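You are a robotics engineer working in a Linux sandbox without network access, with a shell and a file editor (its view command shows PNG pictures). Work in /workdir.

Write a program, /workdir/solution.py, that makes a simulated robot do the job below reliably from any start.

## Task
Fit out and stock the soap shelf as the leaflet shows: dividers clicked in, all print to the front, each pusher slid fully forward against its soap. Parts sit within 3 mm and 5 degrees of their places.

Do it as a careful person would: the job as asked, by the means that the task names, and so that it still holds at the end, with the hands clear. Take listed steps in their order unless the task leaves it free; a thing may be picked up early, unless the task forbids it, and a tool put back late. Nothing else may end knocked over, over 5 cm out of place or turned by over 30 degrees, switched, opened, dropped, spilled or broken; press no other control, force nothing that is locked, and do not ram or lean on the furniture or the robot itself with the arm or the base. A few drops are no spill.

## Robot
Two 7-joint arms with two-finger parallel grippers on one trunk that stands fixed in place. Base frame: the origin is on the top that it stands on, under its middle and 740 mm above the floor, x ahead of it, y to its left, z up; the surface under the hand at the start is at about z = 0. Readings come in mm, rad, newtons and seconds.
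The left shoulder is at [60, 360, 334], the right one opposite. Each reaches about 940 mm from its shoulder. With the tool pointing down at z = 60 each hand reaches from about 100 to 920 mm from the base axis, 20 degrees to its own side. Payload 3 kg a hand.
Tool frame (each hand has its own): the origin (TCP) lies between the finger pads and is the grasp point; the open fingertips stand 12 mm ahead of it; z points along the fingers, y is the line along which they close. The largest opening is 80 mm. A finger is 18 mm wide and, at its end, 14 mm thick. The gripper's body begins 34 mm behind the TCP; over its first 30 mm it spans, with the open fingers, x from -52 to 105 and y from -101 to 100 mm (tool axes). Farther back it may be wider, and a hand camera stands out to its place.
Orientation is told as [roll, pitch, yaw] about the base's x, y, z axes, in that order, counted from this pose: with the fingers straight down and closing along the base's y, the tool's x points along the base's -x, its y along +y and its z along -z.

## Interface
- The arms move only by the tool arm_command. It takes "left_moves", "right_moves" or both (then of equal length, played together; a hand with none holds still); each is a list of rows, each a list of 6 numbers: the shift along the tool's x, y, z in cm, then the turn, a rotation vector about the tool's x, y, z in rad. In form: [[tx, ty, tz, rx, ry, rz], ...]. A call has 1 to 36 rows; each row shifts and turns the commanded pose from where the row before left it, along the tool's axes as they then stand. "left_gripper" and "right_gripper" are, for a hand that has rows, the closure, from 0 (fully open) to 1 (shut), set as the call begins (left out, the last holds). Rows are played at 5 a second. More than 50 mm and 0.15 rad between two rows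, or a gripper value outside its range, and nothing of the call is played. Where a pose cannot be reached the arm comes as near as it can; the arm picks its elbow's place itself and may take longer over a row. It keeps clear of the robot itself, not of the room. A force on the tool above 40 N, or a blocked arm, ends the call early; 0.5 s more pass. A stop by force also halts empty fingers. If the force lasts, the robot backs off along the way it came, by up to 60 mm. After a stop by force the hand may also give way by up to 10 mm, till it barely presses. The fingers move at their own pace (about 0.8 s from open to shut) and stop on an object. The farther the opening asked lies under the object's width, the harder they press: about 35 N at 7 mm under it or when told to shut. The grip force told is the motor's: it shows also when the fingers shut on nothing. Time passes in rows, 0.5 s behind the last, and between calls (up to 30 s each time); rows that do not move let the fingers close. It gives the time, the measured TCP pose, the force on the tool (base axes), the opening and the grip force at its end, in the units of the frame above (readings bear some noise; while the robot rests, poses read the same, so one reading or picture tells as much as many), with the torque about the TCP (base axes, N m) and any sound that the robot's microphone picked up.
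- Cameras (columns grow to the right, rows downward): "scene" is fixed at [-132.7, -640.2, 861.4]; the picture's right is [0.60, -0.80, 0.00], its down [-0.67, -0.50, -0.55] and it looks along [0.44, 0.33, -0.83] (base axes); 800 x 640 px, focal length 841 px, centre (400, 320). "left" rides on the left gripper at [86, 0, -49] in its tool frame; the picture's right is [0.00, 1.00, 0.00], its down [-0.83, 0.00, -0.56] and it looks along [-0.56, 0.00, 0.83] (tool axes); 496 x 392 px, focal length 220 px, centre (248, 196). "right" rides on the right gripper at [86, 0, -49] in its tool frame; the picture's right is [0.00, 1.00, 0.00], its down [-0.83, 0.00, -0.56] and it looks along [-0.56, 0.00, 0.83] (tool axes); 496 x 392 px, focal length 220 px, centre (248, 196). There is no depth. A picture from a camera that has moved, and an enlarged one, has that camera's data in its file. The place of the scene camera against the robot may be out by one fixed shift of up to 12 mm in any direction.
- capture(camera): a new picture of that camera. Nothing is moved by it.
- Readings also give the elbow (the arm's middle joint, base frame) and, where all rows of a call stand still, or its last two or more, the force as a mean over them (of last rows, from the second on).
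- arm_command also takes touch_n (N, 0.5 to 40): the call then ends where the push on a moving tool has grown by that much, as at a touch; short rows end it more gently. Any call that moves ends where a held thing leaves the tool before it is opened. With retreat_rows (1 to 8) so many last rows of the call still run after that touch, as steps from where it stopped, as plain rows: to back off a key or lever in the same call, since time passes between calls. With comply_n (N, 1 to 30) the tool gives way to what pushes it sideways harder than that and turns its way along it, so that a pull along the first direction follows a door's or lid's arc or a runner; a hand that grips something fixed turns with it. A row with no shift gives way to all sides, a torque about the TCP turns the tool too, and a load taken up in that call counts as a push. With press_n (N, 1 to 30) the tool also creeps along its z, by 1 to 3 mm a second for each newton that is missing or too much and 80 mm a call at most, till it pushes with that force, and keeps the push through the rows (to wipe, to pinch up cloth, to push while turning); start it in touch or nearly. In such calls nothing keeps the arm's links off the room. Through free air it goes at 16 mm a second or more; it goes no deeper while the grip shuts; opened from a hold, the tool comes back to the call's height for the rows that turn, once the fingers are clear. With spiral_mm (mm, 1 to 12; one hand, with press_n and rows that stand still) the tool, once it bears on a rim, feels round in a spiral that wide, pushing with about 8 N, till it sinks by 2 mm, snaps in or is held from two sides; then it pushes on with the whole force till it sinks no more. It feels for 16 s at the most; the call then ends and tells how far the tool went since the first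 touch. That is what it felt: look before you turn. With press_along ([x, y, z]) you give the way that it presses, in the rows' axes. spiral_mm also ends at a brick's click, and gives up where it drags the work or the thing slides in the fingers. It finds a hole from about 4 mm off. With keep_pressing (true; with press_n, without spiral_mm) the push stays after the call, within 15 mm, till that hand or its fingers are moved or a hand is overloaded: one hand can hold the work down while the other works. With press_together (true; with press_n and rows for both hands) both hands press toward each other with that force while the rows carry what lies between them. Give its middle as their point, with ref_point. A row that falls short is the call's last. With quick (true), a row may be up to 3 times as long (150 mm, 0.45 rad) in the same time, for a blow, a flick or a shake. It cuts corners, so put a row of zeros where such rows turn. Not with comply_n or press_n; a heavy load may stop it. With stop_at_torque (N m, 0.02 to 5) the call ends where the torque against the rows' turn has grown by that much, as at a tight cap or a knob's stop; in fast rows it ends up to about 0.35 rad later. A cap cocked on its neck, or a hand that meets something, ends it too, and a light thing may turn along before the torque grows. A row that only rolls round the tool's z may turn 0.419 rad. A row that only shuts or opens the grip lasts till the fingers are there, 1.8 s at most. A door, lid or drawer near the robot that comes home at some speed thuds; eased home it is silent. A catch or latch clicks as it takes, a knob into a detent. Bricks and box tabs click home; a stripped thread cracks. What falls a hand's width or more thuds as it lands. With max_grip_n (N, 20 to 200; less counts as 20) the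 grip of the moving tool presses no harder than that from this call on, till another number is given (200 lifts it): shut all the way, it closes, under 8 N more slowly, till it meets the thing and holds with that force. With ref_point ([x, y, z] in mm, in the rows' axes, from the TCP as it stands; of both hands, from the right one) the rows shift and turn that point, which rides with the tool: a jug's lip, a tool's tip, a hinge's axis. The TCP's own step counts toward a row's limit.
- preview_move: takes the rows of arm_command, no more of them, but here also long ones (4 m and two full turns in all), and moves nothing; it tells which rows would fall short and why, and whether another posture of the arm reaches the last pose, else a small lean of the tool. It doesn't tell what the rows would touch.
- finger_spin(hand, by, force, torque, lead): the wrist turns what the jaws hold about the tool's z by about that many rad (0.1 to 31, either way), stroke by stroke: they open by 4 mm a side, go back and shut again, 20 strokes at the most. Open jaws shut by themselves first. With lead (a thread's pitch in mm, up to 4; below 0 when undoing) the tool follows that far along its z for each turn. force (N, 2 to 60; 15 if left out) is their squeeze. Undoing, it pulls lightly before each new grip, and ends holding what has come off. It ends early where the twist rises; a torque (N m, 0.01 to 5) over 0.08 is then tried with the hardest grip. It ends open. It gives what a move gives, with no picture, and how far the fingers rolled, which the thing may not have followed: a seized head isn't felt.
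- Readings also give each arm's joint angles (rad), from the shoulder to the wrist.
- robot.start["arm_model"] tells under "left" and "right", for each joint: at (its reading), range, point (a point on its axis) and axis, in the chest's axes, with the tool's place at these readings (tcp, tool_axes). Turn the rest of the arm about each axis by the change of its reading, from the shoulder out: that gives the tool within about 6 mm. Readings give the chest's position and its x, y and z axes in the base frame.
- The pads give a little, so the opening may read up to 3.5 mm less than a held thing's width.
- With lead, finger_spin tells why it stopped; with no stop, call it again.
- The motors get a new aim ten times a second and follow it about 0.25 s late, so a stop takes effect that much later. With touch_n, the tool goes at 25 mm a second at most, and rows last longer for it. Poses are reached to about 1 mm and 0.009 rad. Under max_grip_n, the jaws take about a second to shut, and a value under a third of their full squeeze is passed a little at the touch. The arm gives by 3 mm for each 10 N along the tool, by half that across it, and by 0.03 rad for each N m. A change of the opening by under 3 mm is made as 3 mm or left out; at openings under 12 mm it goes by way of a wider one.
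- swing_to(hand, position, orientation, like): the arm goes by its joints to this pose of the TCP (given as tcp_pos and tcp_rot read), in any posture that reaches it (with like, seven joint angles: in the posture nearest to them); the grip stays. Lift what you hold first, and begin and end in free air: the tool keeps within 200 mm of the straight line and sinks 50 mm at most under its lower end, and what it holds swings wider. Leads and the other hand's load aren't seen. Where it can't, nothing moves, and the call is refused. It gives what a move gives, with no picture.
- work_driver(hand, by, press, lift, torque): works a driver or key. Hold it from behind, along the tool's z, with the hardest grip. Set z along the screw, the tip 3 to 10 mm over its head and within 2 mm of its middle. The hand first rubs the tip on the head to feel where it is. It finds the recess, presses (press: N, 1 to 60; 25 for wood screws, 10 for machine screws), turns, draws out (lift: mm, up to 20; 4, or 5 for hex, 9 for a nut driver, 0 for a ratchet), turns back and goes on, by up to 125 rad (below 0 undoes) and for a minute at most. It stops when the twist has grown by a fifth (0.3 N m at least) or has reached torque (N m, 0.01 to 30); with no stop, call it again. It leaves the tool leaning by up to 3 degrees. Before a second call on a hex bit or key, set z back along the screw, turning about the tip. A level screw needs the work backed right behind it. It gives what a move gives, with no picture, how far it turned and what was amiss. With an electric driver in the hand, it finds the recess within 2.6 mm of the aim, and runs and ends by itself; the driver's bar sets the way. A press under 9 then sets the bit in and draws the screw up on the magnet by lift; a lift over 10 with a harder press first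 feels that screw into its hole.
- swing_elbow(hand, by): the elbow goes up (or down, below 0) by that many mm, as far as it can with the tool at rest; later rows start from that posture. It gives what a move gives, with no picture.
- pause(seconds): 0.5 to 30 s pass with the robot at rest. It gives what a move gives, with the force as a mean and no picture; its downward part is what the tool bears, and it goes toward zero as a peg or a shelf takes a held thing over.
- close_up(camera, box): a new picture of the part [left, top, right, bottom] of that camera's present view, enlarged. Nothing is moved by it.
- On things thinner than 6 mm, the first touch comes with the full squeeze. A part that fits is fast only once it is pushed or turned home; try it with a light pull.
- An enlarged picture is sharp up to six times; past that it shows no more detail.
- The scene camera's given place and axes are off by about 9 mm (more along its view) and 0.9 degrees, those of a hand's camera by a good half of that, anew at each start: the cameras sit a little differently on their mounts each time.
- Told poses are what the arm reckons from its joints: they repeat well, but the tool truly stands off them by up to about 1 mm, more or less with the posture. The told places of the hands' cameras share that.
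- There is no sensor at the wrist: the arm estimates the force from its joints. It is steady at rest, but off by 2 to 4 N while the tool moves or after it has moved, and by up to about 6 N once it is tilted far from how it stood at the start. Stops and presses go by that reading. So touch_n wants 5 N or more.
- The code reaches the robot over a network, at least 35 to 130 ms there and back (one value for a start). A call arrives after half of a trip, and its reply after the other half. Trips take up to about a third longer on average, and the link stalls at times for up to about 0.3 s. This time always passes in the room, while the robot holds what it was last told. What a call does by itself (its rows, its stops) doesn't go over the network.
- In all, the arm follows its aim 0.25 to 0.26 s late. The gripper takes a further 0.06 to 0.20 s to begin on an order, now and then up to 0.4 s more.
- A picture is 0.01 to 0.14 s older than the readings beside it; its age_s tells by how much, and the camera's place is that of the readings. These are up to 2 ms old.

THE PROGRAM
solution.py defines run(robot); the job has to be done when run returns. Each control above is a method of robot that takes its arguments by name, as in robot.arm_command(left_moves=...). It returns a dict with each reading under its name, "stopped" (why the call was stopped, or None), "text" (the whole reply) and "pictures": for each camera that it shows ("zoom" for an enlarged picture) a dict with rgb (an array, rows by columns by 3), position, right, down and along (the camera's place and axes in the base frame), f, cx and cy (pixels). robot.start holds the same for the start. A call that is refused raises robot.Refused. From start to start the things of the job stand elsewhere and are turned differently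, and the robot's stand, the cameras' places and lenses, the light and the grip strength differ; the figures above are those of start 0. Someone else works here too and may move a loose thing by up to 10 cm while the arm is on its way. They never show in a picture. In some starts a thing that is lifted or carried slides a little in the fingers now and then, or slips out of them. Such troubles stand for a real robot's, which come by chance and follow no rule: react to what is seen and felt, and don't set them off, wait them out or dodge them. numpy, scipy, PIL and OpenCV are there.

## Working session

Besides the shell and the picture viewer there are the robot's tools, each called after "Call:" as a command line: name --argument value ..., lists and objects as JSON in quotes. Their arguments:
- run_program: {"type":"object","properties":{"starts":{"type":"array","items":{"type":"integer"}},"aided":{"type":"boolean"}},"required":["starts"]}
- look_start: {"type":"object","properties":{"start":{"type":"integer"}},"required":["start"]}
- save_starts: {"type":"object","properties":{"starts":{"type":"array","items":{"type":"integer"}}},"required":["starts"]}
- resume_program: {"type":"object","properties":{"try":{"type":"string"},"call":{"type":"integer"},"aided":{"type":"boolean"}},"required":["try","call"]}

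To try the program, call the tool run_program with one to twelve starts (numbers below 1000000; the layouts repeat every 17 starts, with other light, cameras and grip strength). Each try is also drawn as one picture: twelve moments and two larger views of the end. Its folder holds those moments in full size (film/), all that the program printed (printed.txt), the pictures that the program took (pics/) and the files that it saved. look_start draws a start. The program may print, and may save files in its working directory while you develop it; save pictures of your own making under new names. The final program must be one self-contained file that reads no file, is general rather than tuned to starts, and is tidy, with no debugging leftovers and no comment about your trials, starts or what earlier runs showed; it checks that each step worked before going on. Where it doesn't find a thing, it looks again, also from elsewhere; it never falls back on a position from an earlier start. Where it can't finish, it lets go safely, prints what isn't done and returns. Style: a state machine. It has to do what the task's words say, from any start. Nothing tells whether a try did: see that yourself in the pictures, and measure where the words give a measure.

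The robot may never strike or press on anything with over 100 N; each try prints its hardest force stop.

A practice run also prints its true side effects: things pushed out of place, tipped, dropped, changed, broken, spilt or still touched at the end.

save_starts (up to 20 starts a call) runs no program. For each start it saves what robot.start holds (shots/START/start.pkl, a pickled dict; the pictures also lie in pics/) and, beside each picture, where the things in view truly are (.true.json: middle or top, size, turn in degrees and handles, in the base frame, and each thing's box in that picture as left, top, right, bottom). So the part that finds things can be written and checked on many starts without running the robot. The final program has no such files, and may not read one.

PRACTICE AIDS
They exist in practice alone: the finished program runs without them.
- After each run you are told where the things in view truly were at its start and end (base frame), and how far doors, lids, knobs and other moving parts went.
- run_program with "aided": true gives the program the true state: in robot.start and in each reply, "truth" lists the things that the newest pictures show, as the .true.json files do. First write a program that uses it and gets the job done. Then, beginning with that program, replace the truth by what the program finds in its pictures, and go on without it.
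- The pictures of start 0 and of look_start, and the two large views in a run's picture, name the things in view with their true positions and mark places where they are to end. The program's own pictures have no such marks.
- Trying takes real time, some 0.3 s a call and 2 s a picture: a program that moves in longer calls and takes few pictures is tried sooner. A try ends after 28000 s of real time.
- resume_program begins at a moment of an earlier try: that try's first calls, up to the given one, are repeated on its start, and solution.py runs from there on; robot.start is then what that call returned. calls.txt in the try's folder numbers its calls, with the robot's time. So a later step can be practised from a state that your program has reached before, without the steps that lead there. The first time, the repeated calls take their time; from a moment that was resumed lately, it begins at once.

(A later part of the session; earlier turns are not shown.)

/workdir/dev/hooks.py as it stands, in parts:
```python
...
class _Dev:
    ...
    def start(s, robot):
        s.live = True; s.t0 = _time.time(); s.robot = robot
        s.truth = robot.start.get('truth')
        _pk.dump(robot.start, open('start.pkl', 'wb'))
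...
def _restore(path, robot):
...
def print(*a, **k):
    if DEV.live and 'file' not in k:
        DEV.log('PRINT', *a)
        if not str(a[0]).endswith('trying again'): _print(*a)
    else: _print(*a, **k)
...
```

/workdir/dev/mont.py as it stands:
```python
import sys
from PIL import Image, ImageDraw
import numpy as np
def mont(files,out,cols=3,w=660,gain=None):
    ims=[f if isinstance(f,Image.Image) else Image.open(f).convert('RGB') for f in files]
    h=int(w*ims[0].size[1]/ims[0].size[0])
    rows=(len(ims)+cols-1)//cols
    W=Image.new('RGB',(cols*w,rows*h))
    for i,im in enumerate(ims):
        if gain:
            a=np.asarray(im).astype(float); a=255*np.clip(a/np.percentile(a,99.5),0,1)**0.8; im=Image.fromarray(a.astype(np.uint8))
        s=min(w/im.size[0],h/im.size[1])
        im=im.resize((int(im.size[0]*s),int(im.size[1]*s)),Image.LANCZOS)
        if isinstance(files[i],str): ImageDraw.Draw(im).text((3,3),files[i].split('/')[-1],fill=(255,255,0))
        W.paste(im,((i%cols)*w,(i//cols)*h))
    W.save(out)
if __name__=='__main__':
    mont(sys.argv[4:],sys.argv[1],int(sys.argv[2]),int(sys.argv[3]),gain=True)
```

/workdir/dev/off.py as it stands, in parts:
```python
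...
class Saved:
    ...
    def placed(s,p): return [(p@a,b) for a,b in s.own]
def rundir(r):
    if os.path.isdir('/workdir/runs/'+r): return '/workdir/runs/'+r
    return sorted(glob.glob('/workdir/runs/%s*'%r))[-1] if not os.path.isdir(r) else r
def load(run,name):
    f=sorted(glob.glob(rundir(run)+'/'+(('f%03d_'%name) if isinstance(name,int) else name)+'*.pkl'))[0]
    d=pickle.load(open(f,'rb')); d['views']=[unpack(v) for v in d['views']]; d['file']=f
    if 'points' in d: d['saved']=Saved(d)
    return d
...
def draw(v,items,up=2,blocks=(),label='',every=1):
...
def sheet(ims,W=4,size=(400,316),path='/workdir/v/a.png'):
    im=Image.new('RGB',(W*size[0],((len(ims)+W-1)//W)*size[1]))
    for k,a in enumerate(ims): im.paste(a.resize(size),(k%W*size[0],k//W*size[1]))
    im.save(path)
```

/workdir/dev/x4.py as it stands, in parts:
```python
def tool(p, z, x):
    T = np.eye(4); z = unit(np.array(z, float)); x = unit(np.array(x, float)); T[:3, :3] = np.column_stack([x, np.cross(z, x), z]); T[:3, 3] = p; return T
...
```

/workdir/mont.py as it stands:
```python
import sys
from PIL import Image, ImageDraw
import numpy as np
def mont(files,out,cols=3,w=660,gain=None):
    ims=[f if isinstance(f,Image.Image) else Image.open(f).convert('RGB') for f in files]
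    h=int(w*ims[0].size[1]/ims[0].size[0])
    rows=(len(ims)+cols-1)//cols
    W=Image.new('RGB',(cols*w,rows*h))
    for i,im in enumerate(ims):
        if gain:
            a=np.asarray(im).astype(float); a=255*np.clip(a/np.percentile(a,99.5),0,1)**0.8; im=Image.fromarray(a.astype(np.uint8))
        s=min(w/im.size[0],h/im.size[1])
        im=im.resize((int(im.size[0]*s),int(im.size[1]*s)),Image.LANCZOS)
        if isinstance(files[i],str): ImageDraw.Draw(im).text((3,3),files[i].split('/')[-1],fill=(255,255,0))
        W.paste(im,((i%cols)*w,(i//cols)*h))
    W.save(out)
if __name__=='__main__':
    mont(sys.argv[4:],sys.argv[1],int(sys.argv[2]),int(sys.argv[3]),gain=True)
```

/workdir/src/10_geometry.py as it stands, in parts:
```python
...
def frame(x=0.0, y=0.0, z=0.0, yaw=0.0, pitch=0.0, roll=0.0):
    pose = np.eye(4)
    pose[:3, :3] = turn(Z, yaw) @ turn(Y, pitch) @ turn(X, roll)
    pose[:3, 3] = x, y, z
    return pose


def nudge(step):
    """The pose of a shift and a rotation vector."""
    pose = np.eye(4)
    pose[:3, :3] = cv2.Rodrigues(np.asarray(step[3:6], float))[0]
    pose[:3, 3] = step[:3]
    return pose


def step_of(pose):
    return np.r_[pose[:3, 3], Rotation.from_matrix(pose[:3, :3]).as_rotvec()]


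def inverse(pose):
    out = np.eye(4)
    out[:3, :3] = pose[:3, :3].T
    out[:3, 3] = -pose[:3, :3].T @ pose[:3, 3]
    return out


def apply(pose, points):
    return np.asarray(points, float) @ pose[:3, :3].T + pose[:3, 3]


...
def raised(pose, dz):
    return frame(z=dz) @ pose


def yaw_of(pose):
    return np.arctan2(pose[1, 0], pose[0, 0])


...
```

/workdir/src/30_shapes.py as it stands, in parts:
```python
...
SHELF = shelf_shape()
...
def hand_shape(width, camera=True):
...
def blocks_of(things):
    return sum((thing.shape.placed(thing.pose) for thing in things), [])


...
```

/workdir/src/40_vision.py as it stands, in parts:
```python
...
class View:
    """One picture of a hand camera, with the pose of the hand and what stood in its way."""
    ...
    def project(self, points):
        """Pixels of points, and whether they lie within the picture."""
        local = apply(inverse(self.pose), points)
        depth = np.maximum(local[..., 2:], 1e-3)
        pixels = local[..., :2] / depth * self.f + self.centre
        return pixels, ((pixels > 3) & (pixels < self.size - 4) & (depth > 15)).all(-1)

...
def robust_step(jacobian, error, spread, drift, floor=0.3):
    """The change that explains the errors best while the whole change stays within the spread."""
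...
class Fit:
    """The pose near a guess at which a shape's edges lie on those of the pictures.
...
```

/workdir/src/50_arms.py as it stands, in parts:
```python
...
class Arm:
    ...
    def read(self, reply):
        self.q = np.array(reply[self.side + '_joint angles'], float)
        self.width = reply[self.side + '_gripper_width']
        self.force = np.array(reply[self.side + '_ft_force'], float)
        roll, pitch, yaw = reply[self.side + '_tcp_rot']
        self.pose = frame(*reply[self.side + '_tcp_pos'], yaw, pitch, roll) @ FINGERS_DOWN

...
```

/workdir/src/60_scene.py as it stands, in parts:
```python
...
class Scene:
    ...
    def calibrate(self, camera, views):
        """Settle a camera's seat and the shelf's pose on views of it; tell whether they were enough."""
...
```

View /workdir/v/a.png

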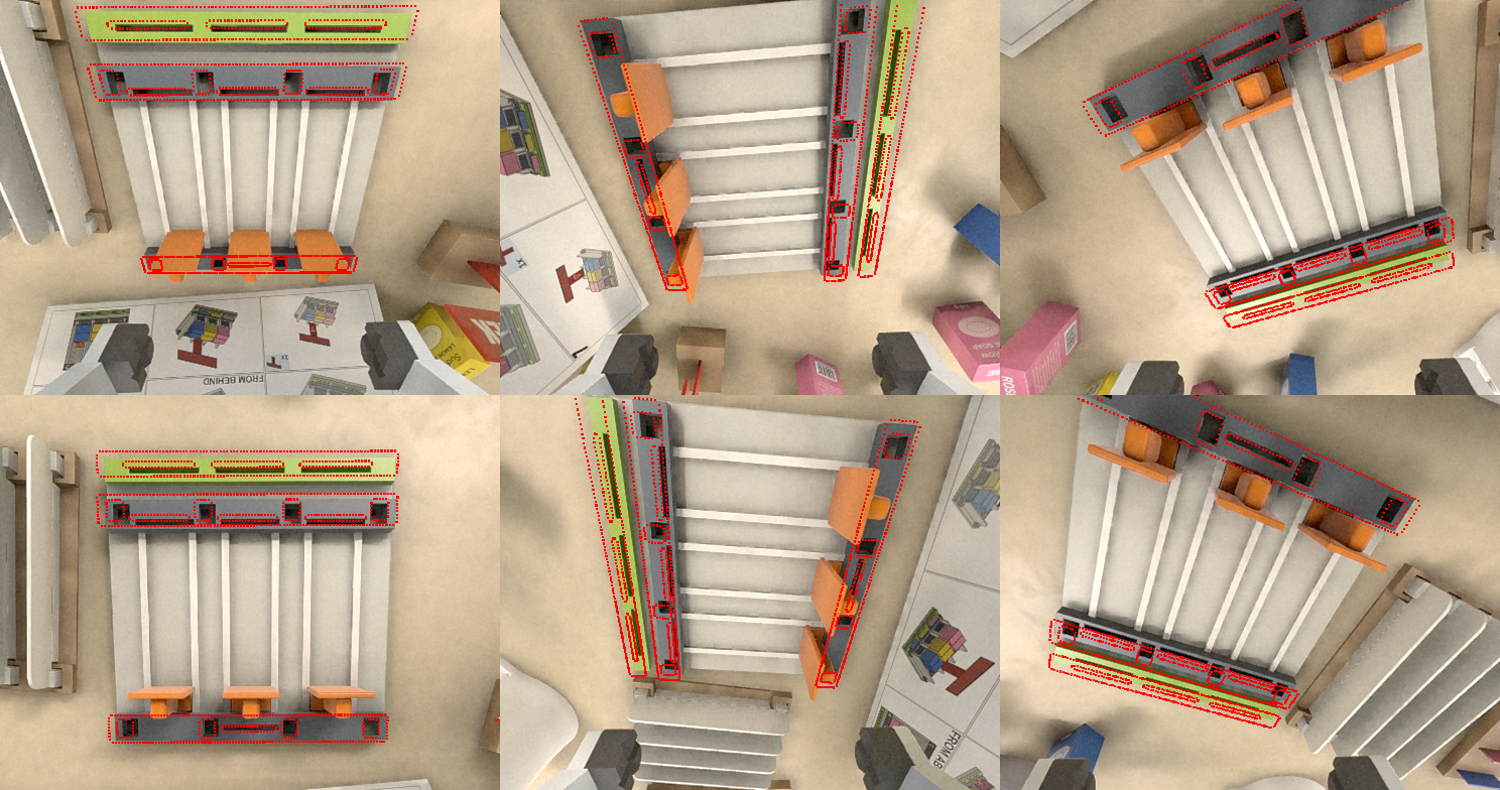

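```bash
cd /workdir/runs/054_start325; python3 - <<'E'
import pickle
s=pickle.load(open('start.pkl','rb'))
print([t['name'] for t in s['truth']])
T=pickle.load(open('end_truth.pkl','rb'))
for t in T: print(t['name'],t.get('centre'),t.get('yaw'),t.get('tilt'))
E
cat /workdir/src/30_shapes.py | sed -n 1,140p
```

```text
['front stop', 'rose soap ticket', 'rose soap box', 'rose soap box', 'front stop', 'lemon soap ticket', 'lemon soap box', 'lemon soap box', 'front stop', 'ocean soap ticket', 'offer sign', 'divider', 'divider', 'divider', 'divider', 'leaflet']
front stop [262.0, -88.0, 35.0] -88.0 0
rose soap ticket [223.0, -88.0, 29.0] -88.0 0
rose soap box [283.0, -87.0, 60.0] -88.0 0
rose soap box [315.0, -86.0, 60.0] -88.0 0
front stop [266.0, -219.0, 35.0] -88.0 0
lemon soap ticket [225.0, -155.0, 29.0] -88.0 0
lemon soap box [285.0, -154.0, 60.0] -88.0 0
lemon soap box [317.0, -152.0, 60.0] -88.0 0
front stop [263.0, -153.0, 35.0] -88.0 4
ocean soap ticket [227.0, -221.0, 29.0] -88.0 0
ocean soap box [287.0, -216.0, 60.0] -88.0 0
ocean soap box [319.0, -216.0, 60.0] -88.0 0
offer sign [425.0, -149.0, 90.0] -88.0 1
divider [344.0, -250.0, 38.0] -88.0 0
divider [342.0, -184.0, 38.0] -88.0 0
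divider [338.0, -52.0, 38.0] -88.0 0

# ------------------------------------------------------------------------ the things of the job

FLAVOURS = ('rose', 'lemon', 'ocean')
LANE_Y = {'rose': 66.0, 'lemon': 0.0, 'ocean': -66.0}
DIVIDER_Y = (99.0, 33.0, -33.0, -99.0)
STOP_X, TICKET_X, SIGN_X = -77.3, -116.1, 83.0
LANE_FRONT = -72.0                 # where the first box of a lane stands against the rail
PUSHER_HOME = 50.3                 # the face of a pusher that is drawn back
STORED_Z, SEAT_Z = 4.0, 12.0       # the foot of a part in its holder, and in the shelf
RUNNER_Z, STRIP_Z, RAIL_Z = 16.0, 23.0, 27.0
WALL_X = 740.0


def outline(x0, x1, y0, y1, z):
    corners = [(x0, y0, z), (x1, y0, z), (x1, y1, z), (x0, y1, z)]
    return list(zip(corners, corners[1:] + corners[:1]))


def opening(x, y, length, width, z):
    return outline(x - length / 2, x + length / 2, y - width / 2, y + width / 2, z)


def block_edges(x0, x1, y0, y1, z0, z1):
    posts = [((x, y, z0), (x, y, z1)) for x in (x0, x1) for y in (y0, y1)]
    return outline(x0, x1, y0, y1, z0) + outline(x0, x1, y0, y1, z1) + posts


def along_edges(edges, spacing):
    points, ways = [], []
    for a, b in np.array(edges, float):
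        count = max(2, int(np.linalg.norm(b - a) / spacing))
        points.append(a + (b - a) * np.linspace(0, 1, count + 2)[1:-1, None])
        ways.append(np.tile(unit(b - a), (count, 1)))
    return np.concatenate(points), np.concatenate(ways)


class Shape:
    """Blocks that fill a thing, and points along the edges by which it is recognised."""

    def __init__(self, blocks, edges=None, spacing=2.0):
        self.blocks = blocks
        self.low = np.min(blocks, 0)[0::2].astype(float)
        self.high = np.max(blocks, 0)[1::2].astype(float)
        self.bounds = np.column_stack([self.low, self.high]).ravel()
        self.height, self.middle = self.high[2], (self.low + self.high) / 2
        self.corners = np.array(list(itertools.product(*self.bounds.reshape(3, 2))))
        every_edge = sum((block_edges(*block) for block in blocks), [])
        self.hull = along_edges(every_edge, 6.0)[0]
        self.points, self.ways = along_edges(edges or every_edge, spacing)

    def placed(self, pose):
        return [(pose, block) for block in self.blocks]

    def skin(self):
        """Points spread over the faces, and the outward normals scaled by the area of each."""
        pitch, points, normals = np.sqrt(np.sort(self.high - self.low)[1:].prod()) / 8, [], []
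        for block, axis, side in itertools.product(self.blocks, range(3), (0, 1)):
            limits = np.reshape(block, (3, 2))
            counts = np.ceil(np.diff(limits)[:, 0] / pitch).astype(int)
            counts[axis] = 1
            axes = [np.linspace(*limits[k], 2 * counts[k] + 1)[1::2] for k in range(3)]
            axes[axis] = [limits[axis, side]]
            area = np.delete(np.diff(limits)[:, 0] / counts, axis).prod()
            points += itertools.product(*axes)
            normals += [np.eye(3)[axis] * area * (2 * side - 1)] * counts.prod()
        return np.float32(points), np.float32(normals)

    def foot(self, pose):
        """The height of the lowest point."""
        return apply(pose, self.hull)[:, 2].min()

    def levelled(self, pose):
        """The pose with a nearly level face made level, and on the table if it is nearly there."""
        up = max((*pose[:3, :3].T, *-pose[:3, :3].T), key=lambda axis: axis[2])
        if up[2] > 0.998:
            middle = apply(pose, self.middle)
            pose = frame(*middle) @ nudge(np.r_[0, 0, 0, np.cross(up, Z)]) @ frame(*-middle) @ pose
        foot = self.foot(pose)
        return raised(pose, -foot) if foot < 2 else pose

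    def flips(self, *axes):
        """The half turns about these axes through the middle, after no turn at all."""
        return [np.eye(4)] + [frame(*self.middle) @ nudge(np.r_[0, 0, 0, np.pi * axis])
                              @ frame(*-self.middle) for axis in axes]

    def balls(self):
        """Small balls (x, y, z, radius) that stand in for the thing while it is carried."""
        axes = [np.linspace(lo + 3, hi - 3, int((hi - lo) / 45) + 2) if hi - lo > 14 else [0.0]
                for lo, hi in zip(self.low, self.high)]
        grid = np.array(list(itertools.product(*axes)))
        grid = grid[Solids(self.placed(np.eye(4))).distance(grid) < 1]
        return np.c_[grid, np.full(len(grid), 4.0)]


class Group:
    """Things that sit in the same holder, to be recognised like one shape."""

    def __init__(self, things):
        self.members = [(thing.shape, thing.seat) for thing in things]
        self.points = np.concatenate([apply(seat, s.points) for s, seat in self.members])
        self.ways = np.concatenate([s.ways @ seat[:3, :3].T for s, seat in self.members])

    def placed(self, pose):
        return sum((shape.placed(pose @ seat) for shape, seat in self.members), [])


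def shelf_shape():
    blocks = [(-94, -72, -112, 112, 0, RAIL_Z), (72, 94, -112, 112, 0, RAIL_Z),
              (-125, -108, -112, 112, 0, STRIP_Z), (-125, 94, -114, 114, 0, SEAT_Z)]
    blocks += [(-72, 72, y + side - 3, y + side + 3, 0, RUNNER_Z)
               for y in LANE_Y.values() for side in (-20, 20)]
    edges = sum((outline(*b[:4], b[5]) for b in blocks[:3]), [])
    edges += opening(SIGN_X, 0, 4.45, 45.2, RAIL_Z)
    for x, y in itertools.product((-83, 83), DIVIDER_Y):
        edges += opening(x, y, 14.8, 12.7, RAIL_Z)
    for y in LANE_Y.values():
        edges += opening(STOP_X, y, 4.3, 45.1, RAIL_Z) + opening(TICKET_X, y, 4.0, 53.5, STRIP_Z)
    return Shape(blocks, edges, 2.5)


def divider_shape():
    pegs = [(x - 7, x + 7, -6, 6, 0, 19) for x in (-83, 83)]
    edges = outline(-82, 82, -1.5, 1.5, 52)[0::2] + sum((block_edges(*p) for p in pegs), [])
    edges += [((x, y, 19), (x, y, 44)) for x in (-90, 90) for y in (-1.5, 1.5)]
    return Shape([(-90, 90, -1.5, 1.5, 15, 52), (-72, 72, -1.5, 1.5, 2, 16)] + pegs, edges, 1.5)


def plate_shape(width, height):
    """A plate with softened edges. Seen edge-on, only its corners tell where it is: they count most."""
    side, ends = width / 2 - 0.3, (0.3, height - 0.3)
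    rims = [edge for edge in block_edges(-1.5, 1.5, -side, side, *ends) if edge[0][0] == edge[1][0]]
    corners = [((-0.8, y, z), (0.8, y, z)) for y in (-side, side) for z in ends]
    return Shape([(-1.5, 1.5, -width / 2, width / 2, 0, height)], rims + 5 * corners, 1.0)


def sign_shape():
    stem, bar = (-1.5, 1.5, -22, 22, 0, 103), (-1.5, 1.5, -100, 100, 103, 155)
    return Shape([stem, bar])
```

```bash
cd /workdir/dev; cat > t111.py <<'E'
from off import *
import off
run=sys.argv[1]
job=off._restore(sorted(glob.glob(rundir(run)+'/s0*.pkl'))[0],None)[0]
def load_views(nums,cam):
    out=[]
    for n in nums:
        f=rundir(run)+'/pics/%03d_zoom.json'%n
        p=json.load(open(f)); p['rgb']=np.array(Image.open(f[:-4]+'png').convert('RGB'))
        v=View(p,cam,np.zeros(3),[]); v.tool[:3,3]=np.array(p['position'])-v.tool[:3,:3]@cam.drawn[:3,3]
        v.hands=hand_shape(80,camera=False).placed(v.tool); out.append(v)
    return out
cam=job.arms[0].camera
L=load_views([42,51,55,61,65,68],cam)
sc=job.scene
for it in range(3):
    if it==0: cam.mount=cam.drawn.copy(); sc.shelf.seat=frame(351.7,-148.8,0,0.009)
    sc.calibrate(cam,L)
cam.mount=cam.drawn@nudge(np.array([0.34,9.84,-6.5,.01724,-.00715,.02018])); sc.shelf.seat=frame(351.79,-151.05,-.5,-0.025)
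ims=[]
for v in L[:4]:
    f=Fit([v],SHELF,sc.shelf.pose,(3,3,3,.003,.003,.004),blocks_of(sc.pushers))
    ims.append(draw(v,[(SHELF,sc.shelf.pose)],2,blocks_of(sc.pushers),every=2))
sheet(ims,2,(992,784))
E
python3 t111.py 054_start325
```

```text
  supports [0.97, 0.98, 0.99, 0.97, 0.99, 0.98]
  supports [0.98, 0.97, 0.99, 0.97, 0.99, 0.99]
  supports [0.98, 0.9, 0.92, 0.96, 0.99, 0.89]
  supports [0.98, 0.89, 0.92, 0.96, 0.98, 0.89]
calibrated [ 0.49 10.56 -6.64 18.38 -7.37 17.06] [ 353.29 -151.     -0.58    0.      0.     -0.02]
  supports [0.98, 0.97, 0.99, 0.97, 0.99, 0.99]
  supports [0.98, 0.97, 0.99, 0.97, 0.99, 0.99]
  supports [0.98, 0.9, 0.92, 0.96, 0.99, 0.88]
  supports [0.99, 0.9, 0.92, 0.96, 0.98, 0.89]
calibrated [ 0.52 10.53 -6.62 18.31 -7.46 17.07] [ 353.29 -151.01   -0.58    0.      0.     -0.02]
  supports [0.98, 0.97, 0.99, 0.97, 0.99, 0.98]
  supports [0.98, 0.97, 0.99, 0.97, 0.99, 0.99]
  supports [0.98, 0.9, 0.92, 0.96, 0.99, 0.89]
  supports [0.98, 0.9, 0.92, 0.96, 0.98, 0.89]
calibrated [ 0.52 10.53 -6.62 18.31 -7.45 17.05] [ 353.3  -151.01   -0.58    0.      0.     -0.02]
```

View /workdir/v/a.png

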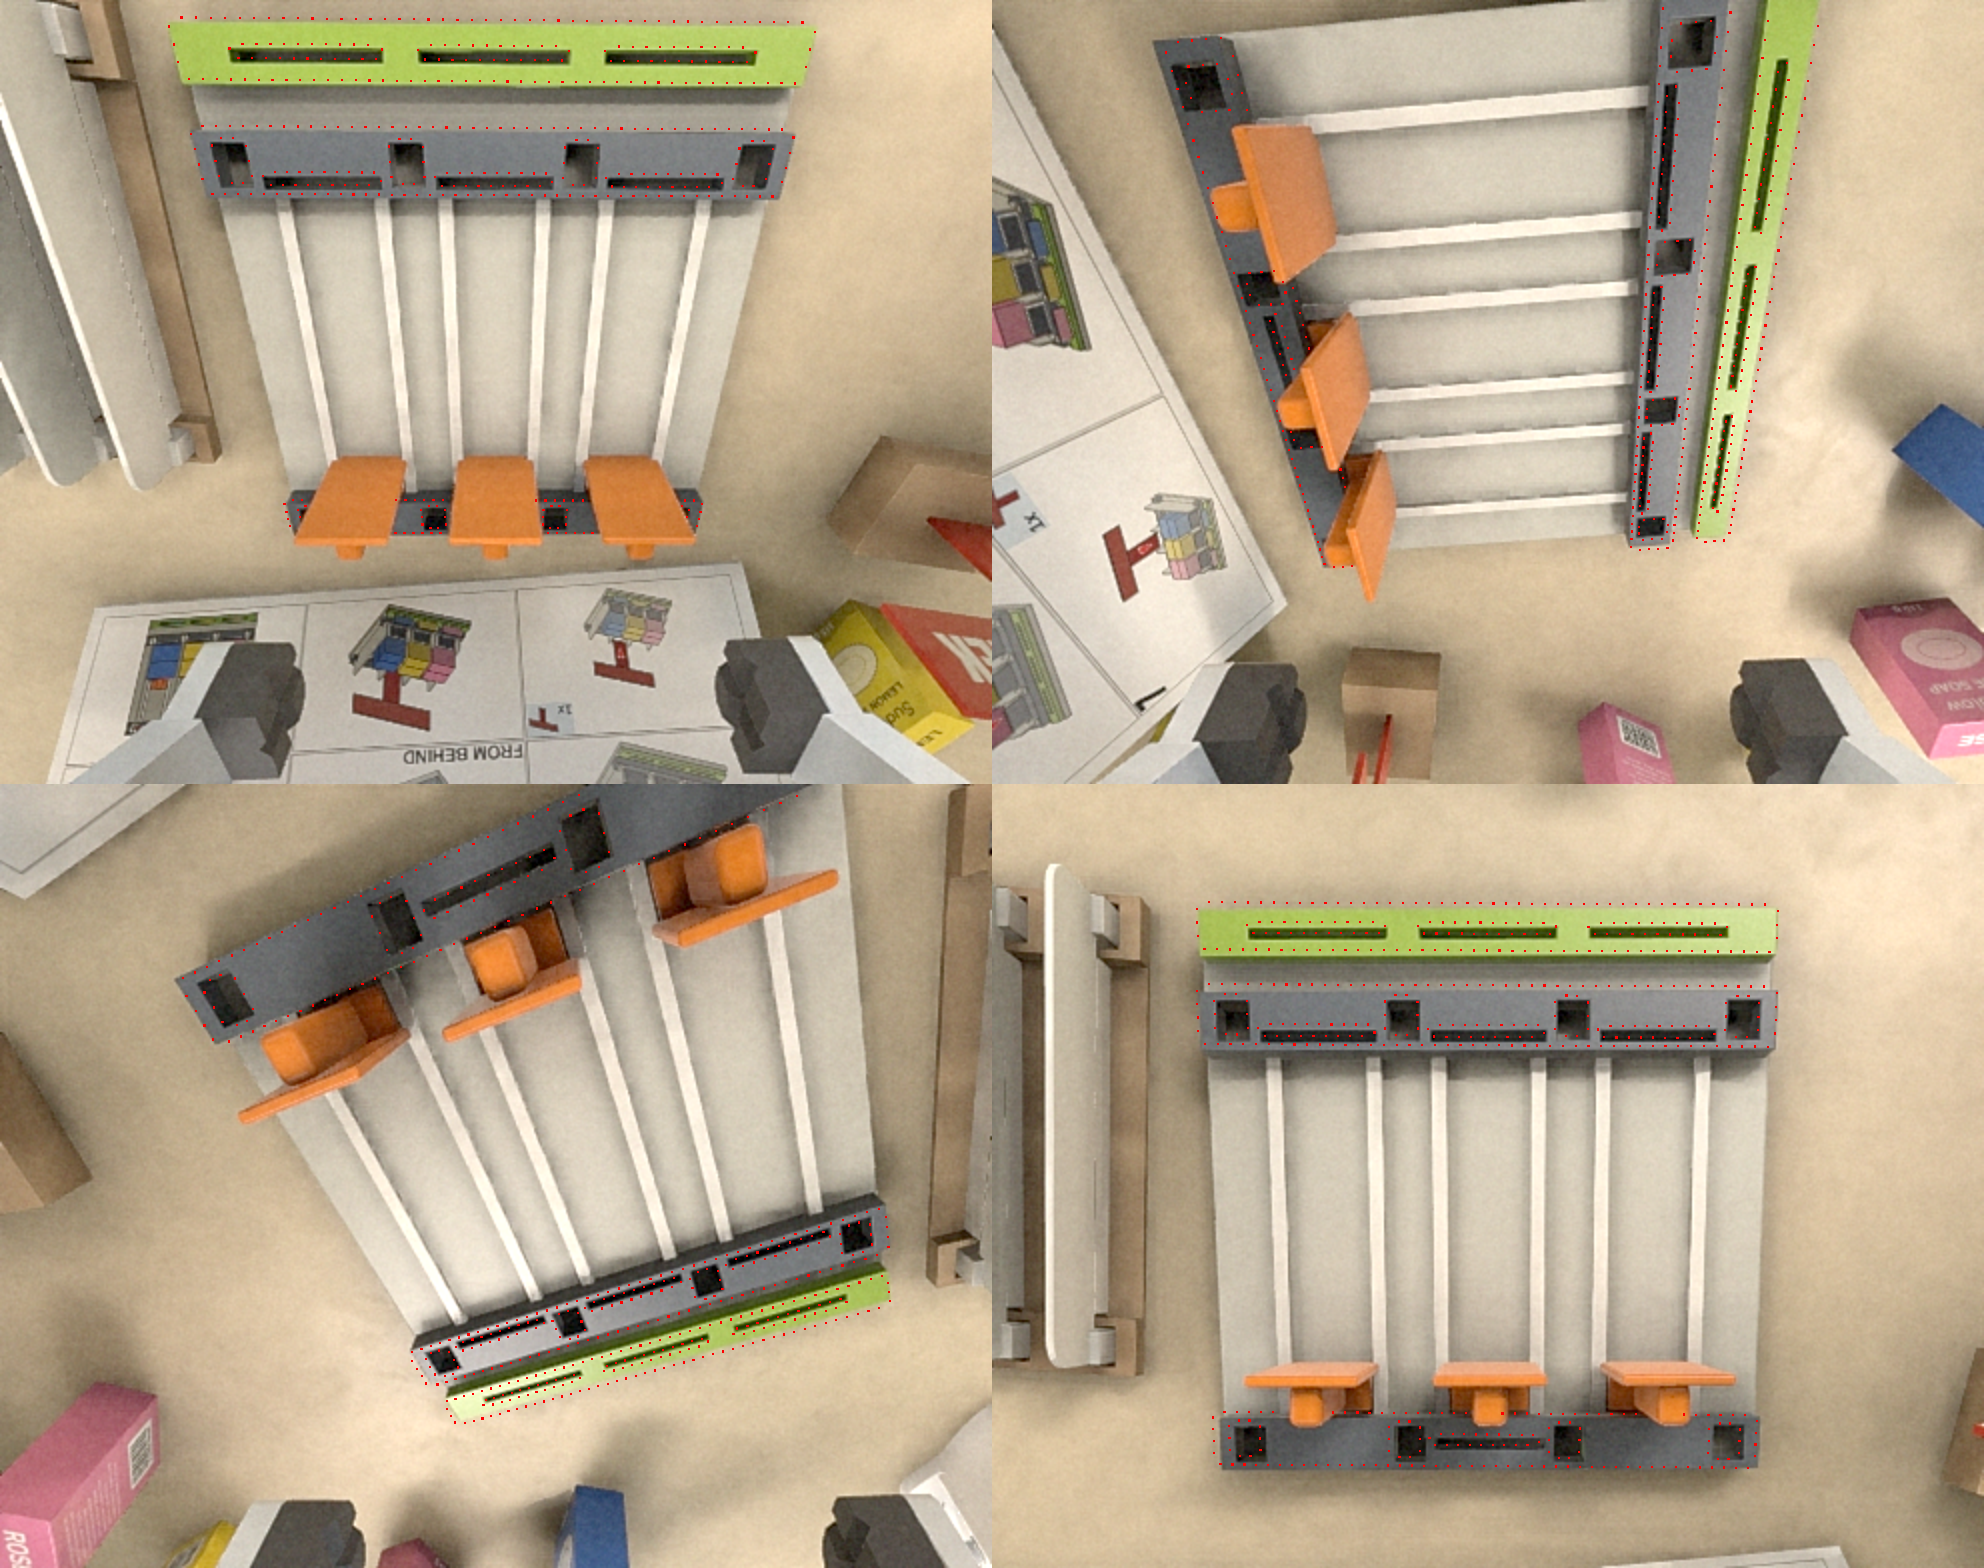

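```bash
cd /workdir/dev; cat > t112.py <<'E'
from off import *
import off,re
def cal_views(run,job):
    # pictures taken during calibrate: numbers of the zoom pictures after the two survey sets
    fs=sorted(glob.glob(rundir(run)+'/pics/*.json'),key=lambda f:int(os.path.basename(f).split('_')[0]))
    calls=[l.split() for l in open(rundir(run)+'/calls.txt')]
    pics=[int(c[0]) for c in calls if c[-1] in('close_up','capture')]
    fs=[f for f in fs if not os.path.basename(f).startswith('000')]
    log=open(rundir(run)+'/log.txt',errors='ignore').read()
    a=int(re.findall(r'== calibrate  call (\d+)',log)[-1]); b=int(re.findall(r'== take_stock  call (\d+)',log)[0])
    sel=[f for f,n in zip(fs,pics) if a<=n<=b]
    out=[]
    for f in sel:
        p=json.load(open(f)); p['rgb']=np.array(Image.open(f[:-4]+'png').convert('RGB')); out.append(p)
    return out
def mk(p,cam):
    v=View(p,cam,np.zeros(3),[]); v.tool[:3,3]=np.array(p['position'])-v.tool[:3,:3]@cam.drawn[:3,3]
    v.hands=hand_shape(80,camera=False).placed(v.tool); return v
if __name__=='__main__':
  for run in sys.argv[1:]:
    job=off._restore(sorted(glob.glob(rundir(run)+'/s0*.pkl'))[0],None)[0]
    P=cal_views(run,job); sc=job.scene
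    st=pickle.load(open(rundir(run)+'/start.pkl','rb'))
    print(run,len(P),step_of(sc.shelf.pose),[ (k,np.round(v,4).tolist()) for k,v in st.items() if 'chest' in k], [t for t in st['truth'] if t['name']=='leaflet'][0].get('centre'))
    for k,p in enumerate(P):
        v=mk(p,job.arms[int(k>=6)].camera)
        f=Fit([v],SHELF,sc.shelf.pose,(10,10,10,.03,.03,.05),blocks_of(sc.pushers))
        print(' ','LR'[k>=6],round(f.support,2),f.change[:3],f.change[3:]*1e3)
E
python3 t112.py 054_start325 052_start308 052_start306
```

```text
054_start325 12 [ 351.55 -150.89   -0.28    0.      0.      0.  ] [('chest position', [0.0, 0.0, 334.2]), ('chest axes', [[1.0, 0.0004, 0.0], [-0.0004, 1.0, 0.0], [0.0, 0.0, 1.0]])] [597.0, -196.0, 133.0]
  L 0.98 [ 1.16  0.01 -0.04] [ -3.2    6.81 -27.25]
  L 0.98 [ 1.95 -1.34  0.87] [-18.97 -13.87 -26.04]
  L 0.99 [ 1.73 -0.89  0.28] [ -2.06 -24.82 -27.6 ]
  L 0.96 [ 1.78  1.   -0.87] [ -4.48   1.23 -20.51]
  L 0.98 [ 1.78  0.   -0.  ] [ 15.24  -7.43 -27.14]
  L 0.98 [2.4  0.   0.18] [ 11.05 -24.93 -27.45]
  R 0.98 [-0.18 -0.64  1.53] [1.53 4.5  0.47]
  R 0.97 [-0.2  -0.92  1.26] [-8.93 -4.07  0.82]
  R 0.99 [-0.02 -0.56  1.34] [-3.32 -9.54  0.09]
  R 0.95 [-0.38 -0.7   0.59] [ 4.99 -0.13 -1.22]
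  R 0.97 [-0.28 -0.85  1.22] [ 6.9  -8.3   0.34]
  R 0.98 [-0.46  0.35  1.1 ] [  4.38 -12.39   0.11]Traceback (most recent call last):
  File "/workdir/dev/t112.py", line 24, in <module>
    print(run,len(P),step_of(sc.shelf.pose),[ (k,np.round(v,4).tolist()) for k,v in st.items() if 'chest' in k], [t for t in st['truth'] if t['name']=='leaflet'][0].get('centre'))
                                                                                                                 ~~~~~~~~~~~~~~~~~~~~~~~~~~~~~~~~~~~~~~~~~~~~~~~~^^^
IndexError: list index out of range
```

```bash
cd /workdir/dev; sed -i "s/, \[t for t in st\['truth'\] if t\['name'\]=='leaflet'\]\[0\].get('centre'))/)/" t112.py; python3 t112.py 052_start308 052_start306; python3 - <<'E'
import pickle,json
for r in ('054_start325','052_start308'):
    s=pickle.load(open('/workdir/runs/%s/start.pkl'%r,'rb'))
    print([(t['name'][:9],t.get('centre'),t.get('yaw'),t.get('tilt')) for t in s['truth'] if t['name'] in ('leaflet','divider','offer sign')])
    print({k:(p['f'],p['cx'],p['cy'],p['rgb'].shape) for k,p in s['pictures'].items()})
print(json.load(open('/workdir/v/layouts.json')).keys() if isinstance(json.load(open('/workdir/v/layouts.json')),dict) else '')
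E
```

```text
052_start308 12 [ 350.3  -150.43   -0.13    0.      0.      0.  ] [('chest position', [0.1, -0.1, 334.1]), ('chest axes', [[1.0, 0.0004, 0.0], [-0.0004, 1.0, 0.0], [0.0, 0.0, 1.0]])]
  L 0.98 [1.09 0.12 0.11] [-0.35  1.72 -5.77]
  L 1.0 [ 0.83  0.35 -0.29] [-2.45 -2.   -6.72]
  L 0.99 [ 0.87  0.54 -0.46] [-0.2  -4.37 -7.69]
  L 0.98 [ 0.82  0.43 -0.23] [ 1.65 -0.86 -7.47]
  L 1.0 [ 0.94  0.51 -0.18] [ 4.42 -3.5  -6.87]
  L 0.99 [ 0.91  0.28 -0.07] [ 2.13 -6.11 -6.9 ]
  R 0.98 [-0.45 -0.21  0.63] [-0.27  2.64  0.15]
  R 1.0 [-0.66 -0.62  0.7 ] [-4.54 -2.28  0.7 ]
  R 1.0 [-0.19 -0.61  1.01] [-0.62 -4.39 -0.89]
  R 0.97 [-0.23 -0.23  0.74] [ 2.48 -3.41 -0.12]
  R 1.0 [-0.26 -0.43  0.51] [ 1.19 -3.44  0.54]
  R 1.0 [-0.22  0.05  0.78] [ 2.72 -5.01 -0.01]
052_start306 12 [ 350.22 -149.73   -0.13    0.      0.      0.  ] [('chest position', [0.1, -0.2, 334.1]), ('chest axes', [[1.0, 0.0004, 0.0], [-0.0004, 1.0, 0.0], [0.0, 0.0, 1.0]])]
  L 0.98 [-0.55  0.27 -0.72] [-1.02  4.65 -1.93]
  L 0.98 [-0.79  0.12 -0.4 ] [-4.63 -1.8  -1.72]
  L 0.98 [-0.44  0.32 -0.24] [-1.04 -5.5  -3.19]
  L 0.98 [-0.68  0.27 -0.48] [-0.36 -0.94 -1.92]
  L 0.99 [-0.33  0.29 -0.3 ] [ 3.39 -4.19 -1.11]
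  L 0.98 [-0.34  0.14 -0.05] [ 1.92 -6.16 -3.09]
  R 0.97 [0.54 0.38 0.83] [2.08 3.08 0.26]
  R 0.98 [0.44 0.21 0.93] [-4.26 -1.37  0.98]
  R 0.98 [0.63 0.2  0.99] [-1.62 -2.94  0.03]
  R 0.98 [0.42 0.48 1.19] [ 2.98 -1.28 -1.  ]
  R 0.99 [0.31 0.4  0.96] [ 4.62 -5.46  0.14]
  R 0.97 [0.67 0.95 1.02] [ 3.53 -4.51 -0.77]
[('offer sig', [435.0, 105.0, 82.0], -101.0, 1), ('divider', [310.0, -310.0, 30.0], -94.0, 0), ('divider', [308.0, -345.0, 30.0], -94.0, 0), ('divider', [305.0, -381.0, 30.0], -94.0, 0), ('divider', [302.0, -417.0, 30.0], -94.0, 0), ('leaflet', [597.0, -196.0, 133.0], -85.0, 0)]
{'scene': (586.0, 400.0, 320.0, (640, 800, 3)), 'right': (219.9, 248.0, 196.0, (392, 496, 3)), 'left': (219.9, 248.0, 196.0, (392, 496, 3))}
[('offer sig', [435.0, 105.0, 82.0], -101.0, 1), ('divider', [310.0, -310.0, 30.0], -94.0, 0), ('divider', [308.0, -345.0, 30.0], -94.0, 0), ('divider', [305.0, -381.0, 30.0], -94.0, 0), ('divider', [302.0, -417.0, 30.0], -94.0, 0)]
{'scene': (879.2, 400.0, 320.0, (640, 800, 3)), 'right': (219.9, 248.0, 196.0, (392, 496, 3)), 'left': (219.9, 248.0, 196.0, (392, 496, 3))}
dict_keys(['0', '1', '2', '3', '4', '5', '6', '7', '8', '9', '10', '11', '12', '13', '14', '15', '16'])
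```

```bash
cd /workdir/dev; cat > t113.py <<'E'
from t112 import *
def cal2(camera, shelf, marks, tilt):
    spread = np.array([5, 5, 12, 0.01, 0.01, 0.01, 30, 30, 0.3, 0.2, tilt, tilt])
    def errors(x):
        camera.mount = camera.drawn @ nudge(x[:6])
        pose = shelf @ frame(*x[6:])
        return np.concatenate([((pixels - view.project(apply(pose, points))[0]) * across).sum(1) for view, points, across, pixels in marks])
    x = np.r_[step_of(inverse(camera.drawn) @ camera.mount), 0, 0, 0, 0, 0, 0]
    shelf = raised(shelf, -shelf[2, 3])
    for _ in range(4):
        error = errors(x)
        jacobian = np.column_stack([(error - errors(x + d)) / 1e-4 for d in np.eye(12) * 1e-4])
        x += robust_step(jacobian / 3, error / 3, spread, x, floor=0.6)
    e=errors(x)
    return x, shelf @ frame(*x[6:]), np.median(abs(e))
out={}
for run in sys.argv[1:]:
    job=off._restore(sorted(glob.glob(rundir(run)+'/s0*.pkl'))[0],None)[0]
    P=cal_views(run,job); sc=job.scene
    if len(P)!=12: print(run,len(P)); continue
    for k in (0,1):
        cam=job.arms[k].camera; V=[mk(p,cam) for p in P[6*k:6*k+6]]
        marks=[m for v in V for m in Fit([v],SHELF,sc.shelf.pose,(10,10,10,.03,.03,.05),blocks_of(sc.pushers)).marks]
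        res=[]
        for tilt in (1e-5,0.02):
            x,pose,e=cal2(cam,sc.shelf.pose,marks,tilt)
            res.append('%s %s sh %s %s e %.3f'%(x[:3].round(1),(x[3:6]*1e3).round(),pose[:3,3].round(1),(np.r_[yaw_of(pose),x[10:]]*1e3).round(),e))
        print(run[-3:],'LR'[k],' || '.join(res),flush=True)
E
export OMP_NUM_THREADS=1 OPENBLAS_NUM_THREADS=1; (python3 t113.py $(cd ../runs; ls -d 052_*) > /tmp/a.txt &  python3 t113.py $(cd ../runs; ls -d 054_*) > /tmp/b.txt; wait); cat /tmp/a.txt /tmp/b.txt | sed 's/  */ /g;s/\[ /[/g;s/\. / /g;s/\.\]/]/g' | cut -c1-190
```

```text
300 L [4.5 0.3 2.1] [-5 -3 0] sh [350.5 -51.1 -0.1] [9 -0 -0] e 0.325 || [4.5 0.3 2.2] [-5 -3 1] sh [350.5 -51.1 -0.1] [9 -1 -1] e 0.326
300 R [-5 -4.5 -12.8] [2 -0 -3] sh [349.3 -50.4 0 ] [6 0 -0] e 0.255 || [-5 -4.4 -12.8] [2 -0 -3] sh [349.3 -50.4 0 ] [6 2 -1] e 0.259
301 L [2.4 5 6.9] [5 4 -7] sh [350.1 -148.9 -0.2] [7 -0 -0] e 0.300 || [2.4 4.9 6.9] [5 4 -7] sh [350.2 -148.9 -0.1] [7 -3 -0] e 0.283
301 R [5.8 -0.7 -7.1] [4 9 -4] sh [350.6 -150.2 -0.1] [7 -0 -0] e 0.236 || [5.8 -0.8 -7 ] [4 9 -4] sh [350.6 -150.2 -0.1] [7 -2 -0] e 0.227
302 L [-0.8 2.5 -19.3] [-1 2 1] sh [349.9 50.1 -0.1] [-9 0 0] e 0.263 || [-0.8 2.5 -19.3] [-1 2 0] sh [349.9 50.1 -0.1] [-9 1 1] e 0.263
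302 R [-2.2 -2.6 0.6] [7 5 2] sh [350.1 51 -0.1] [-5 -0 0] e 0.283 || [-2.1 -2.8 0.7] [7 6 1] sh [350.1 51 -0.1] [-4 -3 2] e 0.267
303 L [-3 -4.6 -6.9] [-7 4 3] sh [349.7 51.1 0.1] [12 0 0] e 0.279 || [-2.9 -4.2 -7.1] [-6 5 1] sh [349.6 51.2 0 ] [14 7 3] e 0.246
303 R [-1.4 -4.1 -3.4] [-3 -5 1] sh [349.8 49.7 -0.1] [5 -0 0] e 0.267 || [-1.4 -4.2 -3.4] [-3 -5 1] sh [349.8 49.7 -0.1] [5 -0 0] e 0.268
304 L [2.4 2.5 -8.8] [-3 1 -1] sh [351 0.2 -0.1] [2 -0 -0] e 0.320 || [2.3 2.4 -8.7] [-3 1 -1] sh [351 0.2 -0.1] [2 -3 -1] e 0.319
304 R [0.7 2.4 -0.6] [-4 2 5] sh [349.7 -1 -0 ] [-2 -0 -0] e 0.309 || [0.7 2.4 -0.6] [-4 2 6] sh [349.7 -1 -0 ] [-2 -0 -0] e 0.311
305 L [2.1 0.4 1.8] [6 4 -1] sh [349.6 149.2 -0.2] [-0 -0 0] e 0.238 || [2.1 0.3 1.8] [5 4 -1] sh [349.6 149.2 -0.2] [0 -2 1] e 0.229
305 R [3.2 3.1 0.8] [-3 -5 -1] sh [350.1 151.2 0 ] [-0 -0 0] e 0.204 || [3.3 3.1 0.9] [-3 -5 -1] sh [350.1 151.3 0 ] [1 -1 2] e 0.196
306 L [-2 -5.9 13.8] [11 -6 -6] sh [349.7 -149.5 -0.2] [1 -0 -0] e 0.260 || [-2 -6 13.9] [10 -6 -5] sh [349.7 -149.5 -0.1] [1 -3 -0] e 0.252
306 R [1.9 -0.1 -2.8] [6 5 -1] sh [350.7 -149.4 -0 ] [-1 0 0] e 0.245 || [1.9 -0.1 -2.8] [6 5 -1] sh [350.7 -149.4 -0 ] [-1 0 1] e 0.243
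307 L [-1.7 5 -10.1] [10 2 0] sh [350.9 -49.8 -0.3] [4 -0 0] e 0.409 || [-1.7 4.8 -10 ] [10 2 -1] sh [350.9 -49.8 -0.3] [5 -3 2] e 0.408
307 R [-2.3 -2.6 4 ] [1 11 6] sh [350.3 -49.7 -0.2] [1 -0 0] e 0.284 || [-2.2 -2.8 4.1] [1 11 5] sh [350.3 -49.6 -0.2] [2 -3 2] e 0.269
308 L [-1.2 1.2 -1.2] [1 4 -1] sh [351.2 -150.2 -0.1] [-7 -0 -0] e 0.190 || [-1.2 1 -1.1] [1 4 -1] sh [351.3 -150.2 -0.1] [-7 -3 -0] e 0.177
308 R [-5.9 2.9 -3.9] [9 -5 -1] sh [350 -150.8 -0.1] [5 -0 0] e 0.180 || [-5.9 2.8 -3.9] [9 -5 -1] sh [350 -150.8 -0.1] [5 -1 1] e 0.176
309 L [-5.3 -4.1 -5.2] [3 -0 -3] sh [349.1 -150 -0.1] [-6 -0 -0] e 0.254 || [-5.4 -4.2 -5.1] [2 -1 -3] sh [349.2 -150 -0.1] [-6 -3 -1] e 0.246
309 R [-0.4 0.2 4.4] [3 1 3] sh [350.7 -149.1 -0.1] [3 -0 0] e 0.252 || [-0.4 0.1 4.4] [3 1 2] sh [350.7 -149.1 -0.1] [3 -1 1] e 0.251
310 L [7.9 -2.2 -4.7] [5 4 4] sh [300.4 -200.3 -0.1] [-1 -0 0] e 0.224 || [8 -2.2 -4.7] [5 4 4] sh [300.4 -200.3 -0.1] [-1 -1 2] e 0.218
310 R [0.1 2.7 -6.4] [1 -0 2] sh [298.6 -199.6 -0.1] [-5 0 0] e 0.272 || [0.1 2.8 -6.4] [1 -0 2] sh [298.5 -199.6 -0.1] [-5 3 1] e 0.271
312 L [-0.3 1 -0.8] [14 9 -3] sh [300.7 -199.5 -0.2] [3 -0 0] e 0.306 || [-0.3 1 -0.8] [14 9 -3] sh [300.7 -199.4 -0.2] [3 -1 1] e 0.308
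312 R [-0.9 2.7 4.3] [3 3 6] sh [299.6 -200 -0.5] [1 -0 0] e 0.387 || [-0.9 2.4 4.4] [2 3 4] sh [299.7 -199.9 -0.4] [2 -6 3] e 0.351
311 L [-0.8 -0.5 -4.4] [7 -6 4] sh [351.5 150.3 -0.3] [-11 -0 0] e 0.334 || [-0.7 -0.7 -4.2] [7 -6 3] sh [351.6 150.3 -0.2] [-10 -5 2] e 0.309
311 R [1.6 0.2 4.2] [8 -1 4] sh [349.9 150.1 -0 ] [-1 -0 0] e 0.234 || [1.6 0 4.3] [7 -1 3] sh [349.9 150.2 0 ] [-0 -4 1] e 0.214
313 L [-0.7 -3.4 -9.3] [3 -1 1] sh [350.7 -149.5 -0.2] [-2 -0 0] e 0.272 || [-0.7 -3.5 -9.3] [3 -1 2] sh [350.7 -149.5 -0.2] [-2 -1 -0] e 0.270
313 R [-2.2 -5.3 -14 ] [-9 8 -5] sh [350.4 -151 0 ] [-0 0 -0] e 0.240 || [-2.2 -5.2 -14.1] [-9 8 -5] sh [350.4 -151 0 ] [-1 0 -0] e 0.242
314 L [-2.8 5.1 -0.9] [15 11 -6] sh [350.2 -49.4 -0.2] [5 -0 -0] e 0.317 || [-2.8 4.8 -0.8] [14 11 -5] sh [350.2 -49.4 -0.2] [4 -5 -2] e 0.302
314 R [-3 3.7 4.9] [-4 -5 1] sh [350.9 -49.4 -0.2] [-4 -0 0] e 0.249 || [-2.9 3.5 4.9] [-4 -5 0] sh [350.9 -49.4 -0.2] [-3 -5 2] e 0.224
315 L [-3.2 10.9 -5 ] [1 9 4] sh [350.7 149.6 -0.1] [-2 -0 0] e 0.208 || [-3.2 10.8 -5 ] [0 9 4] sh [350.7 149.6 -0 ] [-2 -2 0] e 0.196
315 R [-2.9 5.3 -6.3] [5 -5 0] sh [349.8 150.1 -0.1] [1 -0 0] e 0.199 || [-2.9 5.2 -6.3] [5 -5 -1] sh [349.8 150.1 -0.1] [2 -1 1] e 0.195
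316 L [-4.3 -0.2 -11.3] [3 3 0] sh [350.9 48.6 -0.3] [10 -0 -0] e 0.263 || [-4.3 -0.5 -11.1] [3 3 1] sh [351 48.6 -0.2] [9 -6 -1] e 0.249
316 R [2 1.8 -1.1] [6 -4 -2] sh [349.5 50.3 -0.3] [13 -0 -0] e 0.330 || [2 1.5 -0.9] [6 -4 -2] sh [349.5 50.3 -0.2] [13 -6 -0] e 0.281
323 L [-1 0.4 4.5] [-2 3 -4] sh [351 -150.3 -0.2] [-7 -0 0] e 0.352 || [-1 0.2 4.5] [-3 3 -4] sh [351 -150.3 -0.2] [-7 -3 1] e 0.338
323 R [2.8 2 4.8] [3 -2 -3] sh [350 -150.2 -0.1] [-6 -0 0] e 0.205 || [2.9 1.9 4.8] [3 -2 -4] sh [350 -150.2 -0.1] [-6 -2 1] e 0.202
325 L [0.5 10.4 -6.6] [18 -7 17] sh [353.3 -151 -0.6] [-19 -0 0] e 0.534 || [0.4 9.2 -6.1] [15 -7 17] sh [353.5 -151 -0.5] [-18 -19 2] e 0.397
325 R [2 -0.2 -0.3] [4 5 -1] sh [351.3 -151.5 -0.2] [2 -0 0] e 0.305 || [2.1 -0.5 -0.2] [4 5 -2] sh [351.4 -151.5 -0.1] [2 -5 1] e 0.264
327 L [-5.6 -1.5 -0.1] [2 -3 2] sh [299.1 -201 -0.1] [3 -0 -0] e 0.268 || [-5.6 -1.5 -0.1] [2 -3 2] sh [299.1 -201 -0.1] [3 -1 -0] e 0.267
327 R [1.4 -0.5 -6.2] [-7 2 6] sh [299.3 -200.1 0.1] [-5 0 -0] e 0.191 || [1.4 -0.4 -6.3] [-7 2 6] sh [299.3 -200.1 0 ] [-5 3 0] e 0.184
329 L [-2.1 6.2 -6 ] [-6 -3 2] sh [298.8 -199.5 -0.1] [-3 -0 0] e 0.275 || [-2.1 6.2 -6 ] [-6 -3 2] sh [298.8 -199.5 -0.1] [-3 -0 0] e 0.275
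329 R [-1.4 3.3 3.8] [1 1 4] sh [300 -199.6 0 ] [-4 0 -0] e 0.196 || [-1.4 3.4 3.7] [1 1 5] sh [300 -199.6 0 ] [-4 2 -0] e 0.192
335 L [-0.6 6.3 6.3] [12 -7 -5] sh [350.8 -150.5 -0.2] [-1 -0 -0] e 0.182 || [-0.6 6.3 6.3] [11 -7 -5] sh [350.8 -150.5 -0.1] [-1 -2 -0] e 0.176
335 R [-2.3 0.6 -4 ] [-5 10 -10] sh [349.6 -149.7 -0.1] [6 -0 -0] e 0.345 || [-2.3 0.5 -3.9] [-5 10 -10] sh [349.6 -149.7 -0.1] [6 -2 -1] e 0.357
344 L [-4.5 0.6 8.7] [8 -1 1] sh [299.5 -200.5 -0.1] [-7 -0 0] e 0.228 || [-4.4 0.5 8.7] [8 -1 1] sh [299.5 -200.5 -0.1] [-6 -1 1] e 0.222
344 R [-1.6 2.2 -1 ] [-1 -9 4] sh [299.7 -198.3 -0 ] [-6 0 0] e 0.240 || [-1.5 2.2 -1 ] [-1 -9 3] sh [299.7 -198.3 -0 ] [-6 0 1] e 0.241
054_start346 10
```

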